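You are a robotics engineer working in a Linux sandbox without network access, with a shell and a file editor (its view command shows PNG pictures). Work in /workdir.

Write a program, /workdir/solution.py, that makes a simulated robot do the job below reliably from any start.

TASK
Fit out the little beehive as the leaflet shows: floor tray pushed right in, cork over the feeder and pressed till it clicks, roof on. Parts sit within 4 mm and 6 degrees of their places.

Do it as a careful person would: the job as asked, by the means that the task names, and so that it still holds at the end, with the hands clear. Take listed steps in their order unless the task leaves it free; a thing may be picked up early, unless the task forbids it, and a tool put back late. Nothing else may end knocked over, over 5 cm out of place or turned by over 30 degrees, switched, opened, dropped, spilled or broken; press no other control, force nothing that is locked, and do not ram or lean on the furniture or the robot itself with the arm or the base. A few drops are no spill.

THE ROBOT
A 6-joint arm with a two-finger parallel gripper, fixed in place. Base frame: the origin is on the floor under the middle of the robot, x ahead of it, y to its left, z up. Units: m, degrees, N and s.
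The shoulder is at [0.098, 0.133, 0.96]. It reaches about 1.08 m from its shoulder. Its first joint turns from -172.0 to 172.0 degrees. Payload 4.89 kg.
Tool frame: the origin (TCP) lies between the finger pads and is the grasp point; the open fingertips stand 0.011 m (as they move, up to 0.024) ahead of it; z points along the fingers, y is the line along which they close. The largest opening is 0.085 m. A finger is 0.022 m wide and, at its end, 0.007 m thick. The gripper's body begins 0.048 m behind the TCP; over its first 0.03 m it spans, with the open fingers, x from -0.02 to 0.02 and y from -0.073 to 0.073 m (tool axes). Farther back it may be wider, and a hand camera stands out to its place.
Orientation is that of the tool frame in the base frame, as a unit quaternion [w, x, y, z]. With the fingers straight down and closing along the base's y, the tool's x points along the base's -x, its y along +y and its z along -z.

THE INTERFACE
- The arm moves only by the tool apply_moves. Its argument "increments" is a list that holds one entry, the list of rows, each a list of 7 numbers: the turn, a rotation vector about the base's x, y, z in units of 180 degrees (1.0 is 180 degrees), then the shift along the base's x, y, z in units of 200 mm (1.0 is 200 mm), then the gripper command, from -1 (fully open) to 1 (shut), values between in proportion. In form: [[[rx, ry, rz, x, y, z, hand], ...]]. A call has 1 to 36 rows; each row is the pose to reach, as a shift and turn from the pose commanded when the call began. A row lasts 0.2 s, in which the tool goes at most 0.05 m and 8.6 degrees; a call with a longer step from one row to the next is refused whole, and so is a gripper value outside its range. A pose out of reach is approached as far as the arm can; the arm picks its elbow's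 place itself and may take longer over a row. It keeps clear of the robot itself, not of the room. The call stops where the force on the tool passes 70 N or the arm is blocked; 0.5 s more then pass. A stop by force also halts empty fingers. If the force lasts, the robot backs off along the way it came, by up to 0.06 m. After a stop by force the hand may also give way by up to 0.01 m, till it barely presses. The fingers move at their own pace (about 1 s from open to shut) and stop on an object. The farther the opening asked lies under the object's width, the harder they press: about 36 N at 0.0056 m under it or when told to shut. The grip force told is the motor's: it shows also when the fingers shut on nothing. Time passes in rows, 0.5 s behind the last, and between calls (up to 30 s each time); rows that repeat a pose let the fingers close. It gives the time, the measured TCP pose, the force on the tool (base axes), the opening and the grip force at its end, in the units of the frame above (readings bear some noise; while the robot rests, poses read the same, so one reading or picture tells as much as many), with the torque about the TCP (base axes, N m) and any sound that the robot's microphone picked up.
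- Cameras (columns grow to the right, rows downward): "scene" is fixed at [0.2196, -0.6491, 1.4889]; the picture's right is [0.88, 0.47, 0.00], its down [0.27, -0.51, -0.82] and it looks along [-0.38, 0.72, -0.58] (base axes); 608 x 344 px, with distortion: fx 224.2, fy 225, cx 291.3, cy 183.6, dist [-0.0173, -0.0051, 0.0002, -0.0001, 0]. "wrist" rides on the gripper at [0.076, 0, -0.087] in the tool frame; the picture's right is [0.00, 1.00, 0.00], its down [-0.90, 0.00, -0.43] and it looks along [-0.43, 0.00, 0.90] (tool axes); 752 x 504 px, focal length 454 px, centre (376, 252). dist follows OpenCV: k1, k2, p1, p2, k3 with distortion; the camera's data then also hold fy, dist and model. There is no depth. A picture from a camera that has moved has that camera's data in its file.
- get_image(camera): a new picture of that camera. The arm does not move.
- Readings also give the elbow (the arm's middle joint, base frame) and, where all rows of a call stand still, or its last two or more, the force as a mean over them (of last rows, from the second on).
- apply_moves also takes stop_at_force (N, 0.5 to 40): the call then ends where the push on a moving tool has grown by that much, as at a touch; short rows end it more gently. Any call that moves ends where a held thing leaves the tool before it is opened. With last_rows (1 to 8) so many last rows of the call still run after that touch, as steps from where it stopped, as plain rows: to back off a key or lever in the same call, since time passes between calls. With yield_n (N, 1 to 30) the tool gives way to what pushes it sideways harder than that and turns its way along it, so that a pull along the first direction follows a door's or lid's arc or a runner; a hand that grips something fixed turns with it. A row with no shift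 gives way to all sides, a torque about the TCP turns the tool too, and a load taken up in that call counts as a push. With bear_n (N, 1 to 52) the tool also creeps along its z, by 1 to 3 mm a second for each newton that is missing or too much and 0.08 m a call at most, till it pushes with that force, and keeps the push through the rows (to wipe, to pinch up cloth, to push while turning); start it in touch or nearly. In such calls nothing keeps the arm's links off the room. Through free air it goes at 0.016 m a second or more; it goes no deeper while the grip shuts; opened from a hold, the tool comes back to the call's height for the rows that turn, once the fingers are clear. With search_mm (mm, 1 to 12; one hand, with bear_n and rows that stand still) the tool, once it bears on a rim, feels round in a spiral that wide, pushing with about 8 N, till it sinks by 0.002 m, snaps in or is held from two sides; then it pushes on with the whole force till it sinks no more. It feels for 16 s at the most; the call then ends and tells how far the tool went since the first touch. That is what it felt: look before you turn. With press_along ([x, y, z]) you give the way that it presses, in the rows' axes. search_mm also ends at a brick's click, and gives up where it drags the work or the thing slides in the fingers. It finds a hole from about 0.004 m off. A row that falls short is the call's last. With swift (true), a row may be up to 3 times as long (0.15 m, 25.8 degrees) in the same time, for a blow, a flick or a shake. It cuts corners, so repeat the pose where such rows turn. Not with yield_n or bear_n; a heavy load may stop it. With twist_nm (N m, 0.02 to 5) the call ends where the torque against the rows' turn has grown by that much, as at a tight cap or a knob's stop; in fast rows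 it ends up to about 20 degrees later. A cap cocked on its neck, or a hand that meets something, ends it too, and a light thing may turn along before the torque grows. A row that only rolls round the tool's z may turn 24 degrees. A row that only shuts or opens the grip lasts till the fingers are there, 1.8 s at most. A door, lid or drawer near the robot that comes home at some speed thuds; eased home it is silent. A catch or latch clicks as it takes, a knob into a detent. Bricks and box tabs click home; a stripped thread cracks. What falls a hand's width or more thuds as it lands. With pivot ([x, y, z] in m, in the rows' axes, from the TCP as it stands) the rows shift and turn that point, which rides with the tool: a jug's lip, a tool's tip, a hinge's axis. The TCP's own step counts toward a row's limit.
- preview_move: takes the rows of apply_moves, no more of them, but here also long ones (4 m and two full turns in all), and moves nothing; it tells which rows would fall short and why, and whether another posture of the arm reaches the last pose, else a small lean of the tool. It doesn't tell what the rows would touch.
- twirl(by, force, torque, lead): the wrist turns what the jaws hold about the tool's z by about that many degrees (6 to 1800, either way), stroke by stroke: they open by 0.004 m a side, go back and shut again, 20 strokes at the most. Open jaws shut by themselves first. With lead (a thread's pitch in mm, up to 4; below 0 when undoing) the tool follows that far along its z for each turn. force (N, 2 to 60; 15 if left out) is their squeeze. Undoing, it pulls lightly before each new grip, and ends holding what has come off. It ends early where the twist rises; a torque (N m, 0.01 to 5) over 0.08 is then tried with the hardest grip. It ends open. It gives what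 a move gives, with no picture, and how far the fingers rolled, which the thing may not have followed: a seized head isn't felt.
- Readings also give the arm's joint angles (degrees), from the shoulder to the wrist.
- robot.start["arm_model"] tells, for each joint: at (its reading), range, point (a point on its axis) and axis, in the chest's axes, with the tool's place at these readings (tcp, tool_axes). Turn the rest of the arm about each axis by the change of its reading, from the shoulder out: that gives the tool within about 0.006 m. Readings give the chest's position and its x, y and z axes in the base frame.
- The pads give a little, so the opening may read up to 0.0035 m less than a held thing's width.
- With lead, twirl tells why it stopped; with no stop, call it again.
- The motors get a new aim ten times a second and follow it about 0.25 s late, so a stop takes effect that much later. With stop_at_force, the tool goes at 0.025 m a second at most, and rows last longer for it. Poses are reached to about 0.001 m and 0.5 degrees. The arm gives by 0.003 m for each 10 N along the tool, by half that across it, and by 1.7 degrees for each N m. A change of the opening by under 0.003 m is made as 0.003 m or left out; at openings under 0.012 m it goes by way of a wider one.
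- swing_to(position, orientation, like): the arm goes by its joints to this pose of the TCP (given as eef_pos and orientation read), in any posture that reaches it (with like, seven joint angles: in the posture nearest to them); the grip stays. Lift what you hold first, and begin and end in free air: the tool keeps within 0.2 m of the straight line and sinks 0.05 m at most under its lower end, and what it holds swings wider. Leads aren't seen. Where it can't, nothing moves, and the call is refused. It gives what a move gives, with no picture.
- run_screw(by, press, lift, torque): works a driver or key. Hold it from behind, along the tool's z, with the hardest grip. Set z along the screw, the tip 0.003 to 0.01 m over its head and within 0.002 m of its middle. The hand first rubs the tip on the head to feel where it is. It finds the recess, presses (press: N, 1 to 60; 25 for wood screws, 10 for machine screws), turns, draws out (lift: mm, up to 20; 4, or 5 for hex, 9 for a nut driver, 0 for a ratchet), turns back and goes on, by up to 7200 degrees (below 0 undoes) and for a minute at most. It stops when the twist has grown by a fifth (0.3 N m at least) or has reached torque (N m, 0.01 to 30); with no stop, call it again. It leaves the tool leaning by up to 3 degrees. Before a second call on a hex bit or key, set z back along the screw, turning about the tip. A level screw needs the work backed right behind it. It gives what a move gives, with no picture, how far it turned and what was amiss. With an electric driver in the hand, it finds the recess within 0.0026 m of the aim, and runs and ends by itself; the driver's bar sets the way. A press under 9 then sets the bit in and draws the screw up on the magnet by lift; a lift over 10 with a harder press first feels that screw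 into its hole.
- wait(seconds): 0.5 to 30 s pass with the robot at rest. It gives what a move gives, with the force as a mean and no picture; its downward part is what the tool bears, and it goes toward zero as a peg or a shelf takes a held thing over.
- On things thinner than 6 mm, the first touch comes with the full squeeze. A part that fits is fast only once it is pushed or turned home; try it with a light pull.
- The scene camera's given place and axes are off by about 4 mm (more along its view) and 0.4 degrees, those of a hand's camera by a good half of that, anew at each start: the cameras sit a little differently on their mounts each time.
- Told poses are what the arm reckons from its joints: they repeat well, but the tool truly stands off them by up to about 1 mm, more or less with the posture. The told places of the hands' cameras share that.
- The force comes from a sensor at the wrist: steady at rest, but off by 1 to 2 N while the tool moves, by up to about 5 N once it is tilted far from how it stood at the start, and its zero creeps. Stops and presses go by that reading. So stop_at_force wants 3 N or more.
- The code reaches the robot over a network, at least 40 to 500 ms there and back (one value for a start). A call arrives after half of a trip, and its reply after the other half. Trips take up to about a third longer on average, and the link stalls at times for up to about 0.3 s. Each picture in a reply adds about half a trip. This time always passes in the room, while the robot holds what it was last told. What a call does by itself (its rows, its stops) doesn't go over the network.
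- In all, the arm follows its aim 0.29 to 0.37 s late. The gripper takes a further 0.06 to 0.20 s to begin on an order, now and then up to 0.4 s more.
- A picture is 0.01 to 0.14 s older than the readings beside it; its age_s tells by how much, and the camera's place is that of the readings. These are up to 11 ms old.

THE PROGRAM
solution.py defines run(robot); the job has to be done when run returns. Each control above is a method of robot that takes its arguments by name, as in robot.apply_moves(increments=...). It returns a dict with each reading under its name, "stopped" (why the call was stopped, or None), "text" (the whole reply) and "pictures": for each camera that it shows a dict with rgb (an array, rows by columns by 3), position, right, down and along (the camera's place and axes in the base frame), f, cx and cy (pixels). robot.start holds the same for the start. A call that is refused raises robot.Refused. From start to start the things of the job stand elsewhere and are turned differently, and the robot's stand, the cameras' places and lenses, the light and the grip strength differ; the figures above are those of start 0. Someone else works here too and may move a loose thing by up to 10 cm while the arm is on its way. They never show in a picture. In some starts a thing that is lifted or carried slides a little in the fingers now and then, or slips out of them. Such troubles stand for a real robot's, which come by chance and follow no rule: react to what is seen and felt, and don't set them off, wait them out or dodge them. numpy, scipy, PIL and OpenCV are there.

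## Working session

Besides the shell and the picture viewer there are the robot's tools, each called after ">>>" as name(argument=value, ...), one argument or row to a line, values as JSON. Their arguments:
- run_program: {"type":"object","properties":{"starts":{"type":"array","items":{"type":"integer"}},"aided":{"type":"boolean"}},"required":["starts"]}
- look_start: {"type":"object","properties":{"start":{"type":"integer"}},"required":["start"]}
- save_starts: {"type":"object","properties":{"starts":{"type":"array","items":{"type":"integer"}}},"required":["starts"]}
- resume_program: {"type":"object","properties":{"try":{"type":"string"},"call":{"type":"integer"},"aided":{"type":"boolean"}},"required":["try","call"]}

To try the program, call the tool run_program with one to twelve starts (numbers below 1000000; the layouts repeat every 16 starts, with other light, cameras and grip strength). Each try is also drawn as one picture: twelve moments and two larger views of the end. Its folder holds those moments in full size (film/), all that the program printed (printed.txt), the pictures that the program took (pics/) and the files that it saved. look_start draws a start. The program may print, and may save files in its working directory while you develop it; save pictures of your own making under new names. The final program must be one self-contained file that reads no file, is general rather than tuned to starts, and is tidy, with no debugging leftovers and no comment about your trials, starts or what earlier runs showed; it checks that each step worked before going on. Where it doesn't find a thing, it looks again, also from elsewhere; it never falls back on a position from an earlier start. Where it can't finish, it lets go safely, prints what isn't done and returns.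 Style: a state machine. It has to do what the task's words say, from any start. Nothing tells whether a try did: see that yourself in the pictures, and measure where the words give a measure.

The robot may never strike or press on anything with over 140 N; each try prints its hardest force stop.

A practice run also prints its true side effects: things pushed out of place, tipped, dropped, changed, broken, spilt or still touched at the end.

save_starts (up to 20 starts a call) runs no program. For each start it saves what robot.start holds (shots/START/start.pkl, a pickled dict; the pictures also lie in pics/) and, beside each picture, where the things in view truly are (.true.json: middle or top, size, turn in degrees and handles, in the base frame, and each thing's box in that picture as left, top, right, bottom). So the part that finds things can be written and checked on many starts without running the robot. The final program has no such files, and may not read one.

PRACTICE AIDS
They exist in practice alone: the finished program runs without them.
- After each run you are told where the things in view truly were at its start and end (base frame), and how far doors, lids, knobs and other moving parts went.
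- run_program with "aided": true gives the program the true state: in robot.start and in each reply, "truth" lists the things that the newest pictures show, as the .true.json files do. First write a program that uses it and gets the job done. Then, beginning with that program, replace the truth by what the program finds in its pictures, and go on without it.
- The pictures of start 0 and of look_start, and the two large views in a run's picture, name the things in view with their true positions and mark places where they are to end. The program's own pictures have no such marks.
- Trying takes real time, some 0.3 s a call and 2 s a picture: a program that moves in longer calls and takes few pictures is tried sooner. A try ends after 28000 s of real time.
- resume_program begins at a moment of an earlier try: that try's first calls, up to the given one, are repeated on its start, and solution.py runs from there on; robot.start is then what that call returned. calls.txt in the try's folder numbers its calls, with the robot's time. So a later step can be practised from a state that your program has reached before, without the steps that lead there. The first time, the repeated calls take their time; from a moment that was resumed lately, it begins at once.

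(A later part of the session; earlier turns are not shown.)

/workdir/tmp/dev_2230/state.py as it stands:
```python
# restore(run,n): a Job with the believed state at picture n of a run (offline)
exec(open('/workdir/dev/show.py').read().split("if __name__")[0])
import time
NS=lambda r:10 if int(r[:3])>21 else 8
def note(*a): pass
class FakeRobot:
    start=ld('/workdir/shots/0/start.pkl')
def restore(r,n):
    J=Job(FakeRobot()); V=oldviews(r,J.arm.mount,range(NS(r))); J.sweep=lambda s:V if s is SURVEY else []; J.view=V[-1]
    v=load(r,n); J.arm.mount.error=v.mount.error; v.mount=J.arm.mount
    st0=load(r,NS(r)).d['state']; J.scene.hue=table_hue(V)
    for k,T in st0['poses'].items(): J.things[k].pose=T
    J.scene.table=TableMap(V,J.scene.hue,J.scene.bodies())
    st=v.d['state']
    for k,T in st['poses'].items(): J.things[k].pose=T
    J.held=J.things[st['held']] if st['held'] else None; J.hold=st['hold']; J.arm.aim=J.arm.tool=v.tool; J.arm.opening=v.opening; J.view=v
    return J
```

```bash
cd /workdir; cat dev/p4_arm.py; cat tmp/e5.py; cat dev/build.sh dev/tidy.sh
```

```text
# ---------------------------------------------------------------- the arm

class Kinematics:
    """The arm's joints for tool poses and back, in the elbow-up posture. Angles are in degrees."""

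    UPPER, FORE, SIDE, WRIST, HAND = 0.425, 0.392, 0.134, 0.1, 0.242
    BULK = np.array([(0, 0, -125, 45), (82, 0, -100, 14), (0, -45, -55, 42), (0, 45, -55, 42), (0, 0, 5, 50)]) * MM

    def __init__(self, start):
        model = start["arm_model"]
        self.shoulder = np.array(start["chest position"]) + model["point"][0]
        limits = np.delete(np.array(model["range"], float), 2, axis=0)
        self.low = np.maximum(limits[:, 0], [-124, -64, 2, -64, 14, -180])
        self.high = np.minimum(limits[:, 1], [124, 112, 156, 219, 166, 180])
        self.spare = np.array([4, 4, 11, 4, 4, 4])

    def joints(self, poses, at_ease=False):
        """Joint angles for a stack of poses; NaN where one is out of reach or, if asked, close to being so."""
        poses = np.asarray(poses).reshape(-1, 4, 4)
        ahead, across = poses[:, :3, 2], poses[:, :3, 0]
        w = poses[:, :3, 3] - self.HAND * ahead - self.shoulder
        with np.errstate(invalid="ignore"):
            base = np.arctan2(w[:, 1], w[:, 0]) - np.arcsin(self.SIDE / np.hypot(w[:, 0], w[:, 1]))
            out = np.stack([np.cos(base), np.sin(base), 0 * base], 1)
            swing = np.arccos(np.clip(np.sum(ahead * np.cross(Z, out), 1), -1, 1))
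            pitch = np.pi / 2 - np.arctan2(np.sum(ahead * out, 1), -ahead[:, 2])
            offset = out * np.sin(pitch)[:, None] + Z * np.cos(pitch)[:, None]
            r, h = np.sum(w * out, 1) - self.WRIST * np.sin(pitch), w[:, 2] - self.WRIST * np.cos(pitch)
            elbow = np.arccos((r * r + h * h - self.UPPER ** 2 - self.FORE ** 2) / (2 * self.UPPER * self.FORE))
            lift = np.arctan2(r, h) - np.arctan2(self.FORE * np.sin(elbow), self.UPPER + self.FORE * np.cos(elbow))
            roll = np.arctan2(np.sum(np.cross(-offset, across) * ahead, 1), np.sum(-offset * across, 1))
            q = np.degrees(np.stack([base, lift, elbow, lift + elbow + np.pi / 2 - pitch, swing, roll], 1))
            q[~(np.minimum(q - self.low, self.high - q) >= self.spare * at_ease).all(1)] = np.nan
            q[self.own_gap(q) < 0.012 + 0.01 * at_ease] = np.nan
        return q

    def own_gap(self, q):
        """How far the hand is from the forearm, the upper arm and the robot's column."""
        knee, fore, first, _, poses = self.links(q)
        centres = self.BULK[:, :3] @ poses[:, :3, :3].transpose(0, 2, 1) + poses[:, None, :3, 3]
        side, shoulder, gaps = first - fore, np.broadcast_to(self.shoulder, knee.shape), []
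        for a, b, radius in ((knee, fore, 0.06), (shoulder + side, knee + side, 0.08), (shoulder - Z, shoulder, 0.13)):
            along, offsets = (b - a)[:, None], centres - a[:, None]
            t = np.clip(np.sum(offsets * along, 2) / np.sum(along * along, 2), 0, 1)
            gaps.append(np.linalg.norm(offsets - t[..., None] * along, axis=2) - self.BULK[:, 3] - radius)
        return np.min(gaps, (0, 2))

    def reaches(self, poses, at_ease=True):
        """Whether the arm can pass through these poses one after the other."""
        q = self.joints(poses, at_ease)
        return not np.isnan(q).any() and (len(q) < 2 or np.abs(np.diff(q, axis=0)).max() < 40)

    def links(self, q):
        """Elbow, end of the forearm, the two wrist points and the tool's poses for a stack of joint angles."""
        base, lift, elbow, bend, swing, roll = np.radians(np.atleast_2d(q)).T
        out = np.stack([np.cos(base), np.sin(base), 0 * base], 1)
        side = np.cross(Z, out)

        def leaning(angle):
            return out * np.sin(angle)[:, None] + Z * np.cos(angle)[:, None]

        pitch = lift + elbow + np.pi / 2 - bend
        knee = self.shoulder + self.UPPER * leaning(lift)
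        fore = knee + self.FORE * leaning(lift + elbow)
        first = fore + self.SIDE * side
        second = first + self.WRIST * leaning(pitch)
        ahead = leaning(pitch + np.pi / 2) * np.sin(swing)[:, None] + side * np.cos(swing)[:, None]
        across = -leaning(pitch) * np.cos(roll)[:, None] - np.cross(ahead, leaning(pitch)) * np.sin(roll)[:, None]
        poses = np.tile(np.eye(4), (len(base), 1, 1))
        poses[:, :3] = np.stack([across, np.cross(ahead, across), ahead, second + self.HAND * ahead], 2)
        return knee, fore, first, second, poses

    def spheres(self, q):
        """Spheres (x, y, z, radius) along the forearm and the wrist, for a stack of joint angles."""
        knee, fore, first, second, _ = self.links(q)
        runs = ((knee, fore, (0.3, 0.45, 0.6, 0.72, 0.84, 0.94)), (fore, first, (-0.1, 0.25, 0.6, 0.95)),
                (first, second, (0.3, 0.65, 1.05)))
        centres = np.stack([a + (b - a) * t for a, b, ts in runs for t in ts], 1)
        return np.concatenate([centres, np.full(centres.shape[:2] + (1,), 0.046)], 2)


def straight(A, B, step=0.012, degrees=5.0):
    """Poses along the straight way from A to B, both included."""
    distance, angle = apart(A, B)
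    return [blend(A, B, t) for t in np.linspace(0, 1, 2 + int(max(distance / step, angle / degrees)))]


def pointing(heading, lean=0.0, roll=0.0):
    """A tool pose that points down, leaning toward the heading; without roll, the camera stands behind it."""
    return turn(Z, heading) @ turn(Y, 180 - lean) @ turn(Z, roll)


def viewing(target, distance, heading, pitch):
    """The tool pose from which the camera sees the target along this heading and pitch."""
    camera = shift(*target) @ turn(Z, heading) @ turn(Y, 90 + pitch) @ turn(Z, 90) @ shift(z=-distance)
    u, _, vt = np.linalg.svd(CAMERA[:3, :3])
    return camera @ inv(pose(CAMERA[:3, 3], u @ vt))


class Arm:
    """Moves the robot. It keeps the latest readings, and the pose last commanded as its aim."""

    def __init__(self, robot):
        self.robot, self.mount = robot, Mount()
        self.kinematics = Kinematics(robot.start)
        self.grip, self.clicked, self.random = -1.0, False, np.random.default_rng(0)
        self.read(robot.start)
        self.aim = self.tool

    def read(self, reply):
        self.reply = reply
        w, *xyz = reply["orientation"]
        self.tool = pose(reply["eef_pos"], Rotation.from_quat([*xyz, w]).as_matrix())
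        self.opening = float(np.clip(reply["opening"], 0, WIDEST + MM))
        self.clicked |= any(sound in str(reply.get("heard")) for sound in ("snap", "click"))
        self.force = np.array(reply.get("mean force", reply["force"]), float)
        return reply

    def run(self, poses, **options):
        """Goes through the poses, one a row; tells why it was stopped, or None."""
        for first in range(0, len(poses), 36):
            part = poses[first:first + 36]
            rows = [[*(rotvec(T[:3, :3] @ self.aim[:3, :3].T) / np.pi), *((T[:3, 3] - self.aim[:3, 3]) / 0.2), self.grip]
                    for T in part]
            stopped = self.read(self.robot.apply_moves(increments=[np.array(rows, float).tolist()], **options))["stopped"]
            if stopped:
                passed = [T for a, b in zip([self.aim] + part, part) for T in straight(a, b, 0.2 * MM, 1)]
                nearest = min(passed, key=lambda T: np.dot(apart(T, self.tool), (1, MM)))
                self.aim = nearest if "row's line" in stopped else self.tool
                return stopped
            if "out of reach" in self.reply["text"]:
                self.aim = self.tool
                return "out of reach"
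            self.aim = part[-1]
        return None

    def follow(self, way, speed=0.2, spin=38.0, **options):
        """Goes along a way of poses at about this speed (m/s and degrees/s), easing in and out if it is fast."""
        way, fast = [self.aim] + list(way), speed > 0.05
        costs = [max(d / speed, a / spin) + 1e-9 for d, a in map(apart, way, way[1:])]
        times = np.r_[0, np.cumsum(costs)]
        pace = np.ones(int(np.ceil(times[-1] / 0.2)) + fast)
        pace[[0, -1]] = 0.5 if fast else 1
        poses = []
        for t in np.cumsum(pace) / pace.sum() * times[-1]:
            i = min(np.searchsorted(times, t, "right") - 1, len(costs) - 1)
            poses.append(blend(way[i], way[i + 1], (t - times[i]) / costs[i]))
        stopped = self.run(poses + poses[-1:] * fast, **options)
        if fast and not stopped:
            self.aim = blend(self.aim, self.tool, 0.4)
        return stopped

    def settle(self, target, points, tolerance, weights=(1, 1, 0.3)):
        """Comes to a pose in free air anew until these points of the tool frame stand within the tolerance.

        The arm leaves out small corrections, but each fresh approach ends a little differently.
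        """
        for tries in range(12):
            error = move(self.tool, points) - move(target, points)
            if np.linalg.norm(error * weights, axis=1).max() < tolerance * (1 + 0.07 * tries):
                break
            self.aim = blend(self.aim, self.tool, 1 / (tries + 2))
            signs = self.random.choice((-1, 1), 5)
            aside = pose(target[:3, 3] + np.r_[signs[:2], 1] * 1.3 * MM, (turn(signs[2:], 0.9) @ target)[:3, :3])
            self.run([aside, target, target])
        note("settle", tries, np.abs(error).max(0) * 1000)
        self.aim = target

    def open_to(self, opening):
        grip, self.grip = self.grip, float(np.clip(1 - 2 * opening / WIDEST, -1, 1))
        if grip != self.grip:
            self.run([self.aim])

    def picture(self):
        return View(self.robot.get_image(camera="wrist")["pictures"]["wrist"], self.tool, self.opening, self.mount)
exec(open('/workdir/dev/state.py').read())
import re,glob
np.set_printoptions(precision=2,suppress=True,linewidth=160)
K=Kinematics(FakeRobot.start)
f=sorted(glob.glob('/workdir/runs/*/body.pkl'))[-1]; last=None
for z,lean,b,P,t in ld(f):
    m=re.search(r'\(row (\d+): (.*?);',t)
    if (z,lean)!=last: print('\nz',z,'lean',lean); last=(z,lean)
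    q=K.joints(P); mine=np.argmax(np.isnan(q[:,0])) if np.isnan(q).any() else 32
    r=lambda i:0.6-(i-4)*0.4/27
    if m:
        i=int(m.group(1))-1
        if i<mine: print('  b',b,'r %.2f mine %.2f'%(r(i),r(mine)),m.group(2)[:30],q[i][:5].round(0),'knee',K.links(q[i])[0][0])
#!/bin/bash
cd /workdir; cat dev/p[0-9]_*.py "$@" > solution.py; python3 -m py_compile solution.py && wc -l solution.py
#!/bin/bash
cd /workdir; cat dev/p[0-9]_*.py | grep -vE '^\s*note\(' > solution.py; python3 -m py_compile solution.py && wc -l solution.py; grep -n "note(" solution.py
```

```bash
cd /workdir; ls runs | tail -30; cat dev/e_body.py
```

```text
033_start76
033_start77
033_start93
033_start94
033_start95
033_start96
033_start99
034_start0
035_start0
035_start1
035_start2
035_start3
035_start4
035_start5
035_start6
035_start7
036_start112
036_start113
036_start114
036_start115
036_start116
036_start117
036_start118
036_start119
036_start120
036_start121
036_start122
036_start123
037_start123
038_start123

def run(robot):
    import re
    arm=Arm(robot); K=arm.kinematics; out=[]
    def rows(P): return [[[*(rotvec(T[:3,:3]@arm.aim[:3,:3].T)/np.pi),*((T[:3,3]-arm.aim[:3,3])/0.2),-1] for T in P]]
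    first=True
    for z in (0.8,1.0,1.2):
      for lean in (0,-35,35):
        for b in range(-60,121,15):
            P=[shift(*move(planar(0.06,0,a),(0.6,0,0))[:2],1.1)@pointing(a,0,0) for a in np.linspace(0,b,4)]
            P+=[shift(*move(planar(0.06,0,b),(r,0,0))[:2],z)@pointing(b,lean,0) for r in np.linspace(0.6,0.2,28)]
            try: t=robot.preview_move(increments=np.array(rows(P)).tolist())['text']
            except robot.Refused as e: t='REFUSED '+str(e)
            if first: print(t); first=False
            out.append((z,lean,b,np.array(P),t))
    pickle.dump(out,open('body.pkl','wb'))
```

```bash
cd /workdir; python3 tmp/e5.py | head -120; grep -n "def route" -A75 dev/p7_scene.py
```

```text
z 0.8 lean 0

z 0.8 lean -35
  b -60 r 0.23 mine 0.19 the arm would meet the robot's [-81.   6. 141. 114. 102.] knee [ 0.07 -0.05  1.38]
  b -45 r 0.20 mine 0.19 the arm would meet the robot's [-68.   3. 145. 115. 103.] knee [ 0.07 -0.02  1.38]

z 0.8 lean 35

z 1.0 lean 0
  b 60 r 0.35 mine 0.19 the arm would meet the robot's [ 37. -21. 128. 107.  90.] knee [-0.06 -0.09  1.36]
  b 75 r 0.36 mine 0.19 the arm would meet the robot's [ 53. -19. 127. 108.  90.] knee [-0.02 -0.11  1.36]
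  b 90 r 0.36 mine 0.19 the arm would meet the robot's [ 68. -19. 127. 108.  90.] knee [ 0.01 -0.13  1.36]
  b 105 r 0.39 mine 0.19 the arm would meet the robot's [ 85. -14. 123. 110.  90.] knee [ 0.05 -0.1   1.37]
  b 120 r 0.44 mine 0.19 the arm would meet the robot's [102.  -7. 118. 111.  90.] knee [ 0.07 -0.05  1.38]

z 1.0 lean -35
  b 75 r 0.21 mine 0.19 the arm would meet the robot's [ 53. -18. 125.  74. 103.] knee [-0.02 -0.11  1.36]
  b 90 r 0.21 mine 0.19 the arm would meet the robot's [ 68. -18. 125.  74. 103.] knee [ 0.01 -0.12  1.36]
  b 105 r 0.24 mine 0.19 the arm would meet the robot's [ 85. -13. 121.  75. 102.] knee [ 0.05 -0.1   1.37]
  b 120 r 0.29 mine 0.19 the arm would meet the robot's [102.  -6. 116.  76. 100.] knee [ 0.07 -0.05  1.38]

z 1.0 lean 35
  b 75 r 0.44 mine 0.30 the arm would meet the robot's [ 48. -20. 143. 155.  75.] knee [-0.04 -0.11  1.36]
  b 90 r 0.45 mine 0.30 the arm would meet the robot's [ 65. -17. 142. 157.  76.] knee [ 0.01 -0.11  1.37]
  b 105 r 0.47 mine 0.30 the arm would meet the robot's [ 81. -14. 140. 158.  76.] knee [ 0.04 -0.1   1.37]
  b 120 r 0.50 mine 0.30 the arm would meet the robot's [ 98.  -9. 136. 160.  78.] knee [ 0.07 -0.06  1.38]

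z 1.2 lean 0
  b 60 r 0.36 mine 0.19 the arm would meet the robot's [ 38. -20.  98.  78.  90.] knee [-0.05 -0.09  1.36]
  b 75 r 0.38 mine 0.19 the arm would meet the robot's [ 54. -18.  97.  79.  90.] knee [-0.02 -0.11  1.36]
  b 90 r 0.38 mine 0.19 the arm would meet the robot's [ 69. -18.  97.  79.  90.] knee [ 0.01 -0.12  1.36]
  b 105 r 0.42 mine 0.19 the arm would meet the robot's [ 86. -12.  92.  80.  90.] knee [ 0.05 -0.09  1.38]
  b 120 r 0.47 mine 0.19 the arm would meet the robot's [103.  -5.  87.  81.  90.] knee [ 0.07 -0.04  1.38]

z 1.2 lean -35
  b 60 r 0.20 mine 0.19 the arm would meet the robot's [ 37. -21.  97.  43. 103.] knee [-0.06 -0.09  1.36]
  b 75 r 0.23 mine 0.19 the arm would meet the robot's [ 54. -17.  94.  44. 102.] knee [-0.01 -0.1   1.37]
  b 90 r 0.21 mine 0.19 the arm would meet the robot's [ 68. -19.  96.  44. 103.] knee [ 0.01 -0.13  1.36]
  b 105 r 0.26 mine 0.19 the arm would meet the robot's [ 85. -13.  91.  45. 101.] knee [ 0.05 -0.09  1.37]
  b 120 r 0.30 mine 0.19 the arm would meet the robot's [102.  -6.  86.  46. 100.] knee [ 0.07 -0.05  1.38]

z 1.2 lean 35
  b 60 r 0.48 mine 0.27 the arm would meet the robot's [ 37. -22. 114. 124.  77.] knee [-0.07 -0.1   1.35]
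  b 75 r 0.51 mine 0.27 the arm would meet the robot's [ 54. -17. 111. 126.  78.] knee [-0.02 -0.1   1.37]
  b 90 r 0.51 mine 0.27 the arm would meet the robot's [ 69. -17. 111. 126.  78.] knee [ 0.01 -0.12  1.37]
  b 105 r 0.54 mine 0.27 the arm would meet the robot's [ 86. -13. 108. 128.  79.] knee [ 0.05 -0.09  1.37]
  b 120 r 0.59 mine 0.27 the arm would meet the robot's [103.  -6. 102. 130.  80.] knee [ 0.07 -0.05  1.38]
237:    def route(self, start, end, opening, bodies, load, margin, count):
238-        """A way of tool poses that keeps a margin from all things, or None; a load stays low and over the table."""
239-        if np.isnan(self.kinematics.joints([start, end])).any():
240-            return None
241-        ends = np.array([start, end])
242-        there = np.minimum(self.clearances(ends, opening, bodies, load), margin) - MM
243-
244-        def free(poses, share):
245-            away = np.linalg.norm((poses[:, None] - ends)[..., :3, :] * (0.05, 0.05, 0.05, 1), axis=(2, 3))
246-            wanted = np.minimum((there + 0.3 * share * away[..., None]).min(1), share * margin)
247-            return (self.clearances(poses, opening, bodies, load) >= wanted).all(1)
248-
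249-        tracks = self.tracks(start, end, count)
250-        run = np.cumsum(np.linalg.norm(np.diff(tracks, axis=1, prepend=tracks[:, :1])[..., :2, :] * (0.05, 0.05, 0.05, 1), axis=(2, 3)), 1)
251-        poses = tracks.reshape(-1, 4, 4)
252-        poses[:, 2, 3] = min(ends[:, 2, 3])
253-        blocked = np.flatnonzero(~free(poses, 1))
254-        poses[blocked, 2, 3] += 0.32
255-        for step in (0.16, 0.08, 0.04, 0.02, 0.01)[:5 * bool(len(blocked))]:
256-            poses[blocked, 2, 3] -= step * free(shift(z=-step) @ poses[blocked], 1)
257-        needed = np.c_[np.full(count, start[2, 3]), tracks[..., 2, 3], np.full(count, end[2, 3])]
258-        needed[:, 1:-1] = np.max([needed[:, 1:-1], np.c_[needed[:, 1], needed[:, 1:-2]], np.c_[needed[:, 2:-1], needed[:, -2]]], 0)
259-        spans = np.abs(run[..., None] - np.pad(run, ((0, 0), (1, 1)), "edge")[:, None])
260-        tracks[..., 2, 3] = (needed[:, None] - (0.3 if load is None else 2.5) * spans).max(2)
261-        tracks = self.drawn_in(tracks.reshape(-1, 4, 4), False).reshape(tracks.shape)
262-        ways = np.concatenate([np.tile(start, (count, 1, 1, 1)), tracks, np.tile(end, (count, 1, 1, 1))], 1)
263-        steps = np.linalg.norm(np.diff(ways, axis=1)[..., :3, :] * (0.07, 0.07, 0.07, 1), axis=(2, 3))
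264-        for way in ways[np.argsort(np.sum(steps * (0.5 + self.hazard(ways[:, 1:], load)), 1))]:
265-            if self.kinematics.reaches(way, at_ease=False):
266-                way = np.array([T for a, b in zip(way, way[1:]) for T in straight(a, b)[1:]])
267-                if self.kinematics.reaches(way, at_ease=False) and free(way, 0.5).all():
268-                    return way
269-        return None
270-
271-    def hazard(self, poses, load):
272-        """How bad it would be to lose the load at these tool poses: the worse, the higher and the nearer to the table's edge."""
273-        if load is None:
274-            return 0.0
275-        height = np.maximum((poses[..., 2, :3] @ load.T).min(-1) + poses[..., 2, 3] - TABLE, 0)
276-        margin = self.table.margin((poses @ np.r_[load.mean(0), 1])[..., :3])
277-        return height / 0.1 + 6 * np.exp(-margin / (0.02 + 0.4 * height))
```

```bash
cd /workdir; sed -n 1,140p dev/p8_skills.py
```

```text
# ---------------------------------------------------------------- looking, taking and setting down

class Trouble(Exception):
    """Something didn't go as it should; the step may be tried again."""


STANDOFF, SPAN = 0.09, 0.04
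SNUG = np.array([0.5, 5, 2]) * MM
SURVEY = ([(b, 1.0, 0.58, 55) for b in (-14, 12, 38, 64)] + [(b, 0.6, 0.5, 74) for b in (72, 46, 20, -6)]
          + [(b, 0.42, 0.42, 86) for b in (15, 55)])
SECOND_SURVEY = [(b, 0.85, 0.48, 72) for b in (-28, -3, 22, 47, 72)] + [(b, 0.48, 0.45, 85) for b in (60, 25, -10)]


class Hand:
    """The robot's skills: it looks at things, takes them, carries them and lets them go."""

    def __init__(self, robot):
        self.arm = Arm(robot)
        self.scene = Scene(self.arm.kinematics)
        self.view = None
        self.held = self.hold = self.taken = self.grasp = self.origin = self.source = None

    def load(self, sag=0):
        """Points of the tool frame that stand for what is held, and for how far it may sag if it is held off its middle."""
        if self.held is None:
            return None
        shape, tip = self.held.shape, shift(z=0.015)
        lever = abs(np.cross(move(inv(tip) @ self.hold, shape.middle), self.arm.aim[2, :3])[1])
        angles = np.linspace(-sag, sag, 5) if sag and lever > 0.04 and shape in (FRAME, FEEDER) else [0]
        return np.vstack([move(tip @ turn(Y, angle) @ inv(tip) @ self.hold, shape.cage) for angle in angles])

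    def in_sight(self, tool, *but):
        """The bodies that may hide others, with the one in the hand at this pose of the tool."""
        carried = [] if self.held in (None, *but) else [(self.held.shape, tool @ self.hold)]
        return self.scene.bodies(self.held, *but) + carried

    # moving

    def go(self, way, **options):
        """Follows a way that should be free."""
        stopped = self.arm.follow(way, **options)
        self.check_hold()
        if stopped:
            raise Trouble(f"the arm was stopped: {stopped}")

    def feel(self, target, speed, force=4.0):
        """Goes slowly toward a pose; tells whether something was in the way."""
        stopped = self.arm.follow([target], speed=speed, spin=10, stop_at_force=force)
        self.check_hold()
        return bool(stopped)

    def check_hold(self):
        if self.held is not None and self.arm.opening < max(0.6 * self.grasp.width - MM, 0.8 * MM):
            thing, self.held = self.held, None
            thing.pose, thing.lost = self.scene.fallen(thing, self.arm.tool @ self.hold), True
            raise Trouble(f"the {thing.name} slipped out of the fingers")

    def travel(self, target):
        """Goes to a pose by a way round the things, with as much room to spare as there is."""
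        bodies = self.scene.bodies(self.held)
        roomy = ((0.05, 6, 0), (0.025, 50, 0)) if self.held is None else ((0.02, 50, 36), (0.02, 50, 12))
        for margin, count, sag in (*roomy, (0.01, 100, 0), (0.004, 100, 0)):
            way = self.scene.route(self.arm.aim, target, self.arm.opening, bodies, self.load(sag), margin, count)
            if way is not None:
                return self.go(way, speed=0.2 if self.held is None else 0.14)
        raise Trouble("there is no free way")

    def lift(self, height):
        self.go([self.scene.raised(self.arm.aim, self.arm.aim[2, 3] + height)], speed=0.05)

    # looking

    def look(self):
        self.view = self.arm.picture()
        return self.view

    def sweep(self, stations):
        """Pictures from high above the table, toward points given by their bearing and range from the robot."""
        kinematics, views = self.arm.kinematics, []
        for bearing, reach, distance, pitch in stations:
            target = viewing(move(planar(*kinematics.shoulder[:2], bearing), (reach, 0, 0)), distance, bearing, pitch)
            if self.scene.table is None:
                self.go(kinematics.links(np.linspace(*kinematics.joints([self.arm.aim, target]), 30))[-1])
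            else:
                self.travel(target)
            self.arm.open_to(WIDEST)
            views.append(self.look())
        return views

    def views_of(self, thing, distance, count=1):
        """Pictures from where much of the thing shows, the later ones from other sides."""
        bodies, options, views = self.scene.bodies(), [], []
        now = self.arm.kinematics.joints(self.arm.aim)[0]
        for heading, pitch, extra in itertools.product(range(0, 360, 30), (85, 65, 50, 38), (0, 0.08)):
            T = viewing(thing.middle, distance + extra, heading, pitch)
            if self.scene.room([T], WIDEST, bodies).min() > 0.025:
                shown = 0 if thing.lost else len(self.view.seen_from(T).visible(*thing.body, self.in_sight(T, thing)))
                effort = np.abs(self.arm.kinematics.joints(T)[0] - now).max() / 700 + 2 * extra + abs(pitch - 65) / 150
                options.append(((shown + 1) * (1 - effort), T))
        while options and len(views) < count:
            T = max(options, key=lambda o: o[0])[1]
            options = [o for o in options if apart(o[1], T)[1] > 70]
            self.travel(T)
            self.arm.open_to(WIDEST)
            views.append(self.look())
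        return views

    def refit(self, thing, views, start=None, sigmas=None):
        """Follows the thing's pose in new pictures; tells whether it is still about where it was."""
        T = thing.pose if start is None else start
        if sigmas is None and abs(T[2, 3] - TABLE) < 2.5 * MM and tilt_of(T) < 2:
            T, sigmas = levelled(T), (8, 8, 0.3, 0.03, 0.03, 5)
        elif sigmas is None and thing.holder is not None:
            T, sigmas = planar(*T[:2, 3], yaw_of(T), T[2, 3]), (3, 5, 1, 0.1, 2, 2)
        pivot = UPRIGHT if sigmas else inv(T) @ shift(*move(T, thing.centre))
        sigmas = sigmas or (5, 5, 5 if len(views) > 1 or thing.shape is GATE else 0.15, 3, 3, 3)
        T, match, count = search(views, thing.shape, T, sigmas, self.in_sight(self.arm.tool, thing), pivot)
        note("refit", thing, T, match, count)
        if match < 0.36 + 0.22 * np.exp(-count / 300) or count < 20:
            return False
        self.scene.place(thing, T)
        return True

    def spot(self, thing, views, near):
        """Tries to make out a thing in these pictures: in its holder, where it has been or was bound, or elsewhere."""
        if thing.holder is not None:
            if (self.refit(thing.holder, views) or self.spot(thing.holder, views, near)) and self.refit(thing, views):
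                return True
            thing.holder = None
        for other in self.scene.things.values():
            if other is not thing and other.pose is not None and other.holder is None and not other.lost:
                if sum(view.pixels(other.middle)[2] for view in views) > 1 and not self.refit(other, views) and not other.grasps:
                    T = self.scene.seek(other, views, other.middle)
                    self.scene.place(other, other.pose if T is None else T)
        guesses = [self.scene.seek(thing, views, near)] if self.scene.looks(thing)[1] is not None else []
        T = self.scene.seek_anyhow(thing, views, near, guesses + thing.haunts) if thing.grasps else guesses[0]
        if T is not None:
            self.scene.place(thing, T)
```

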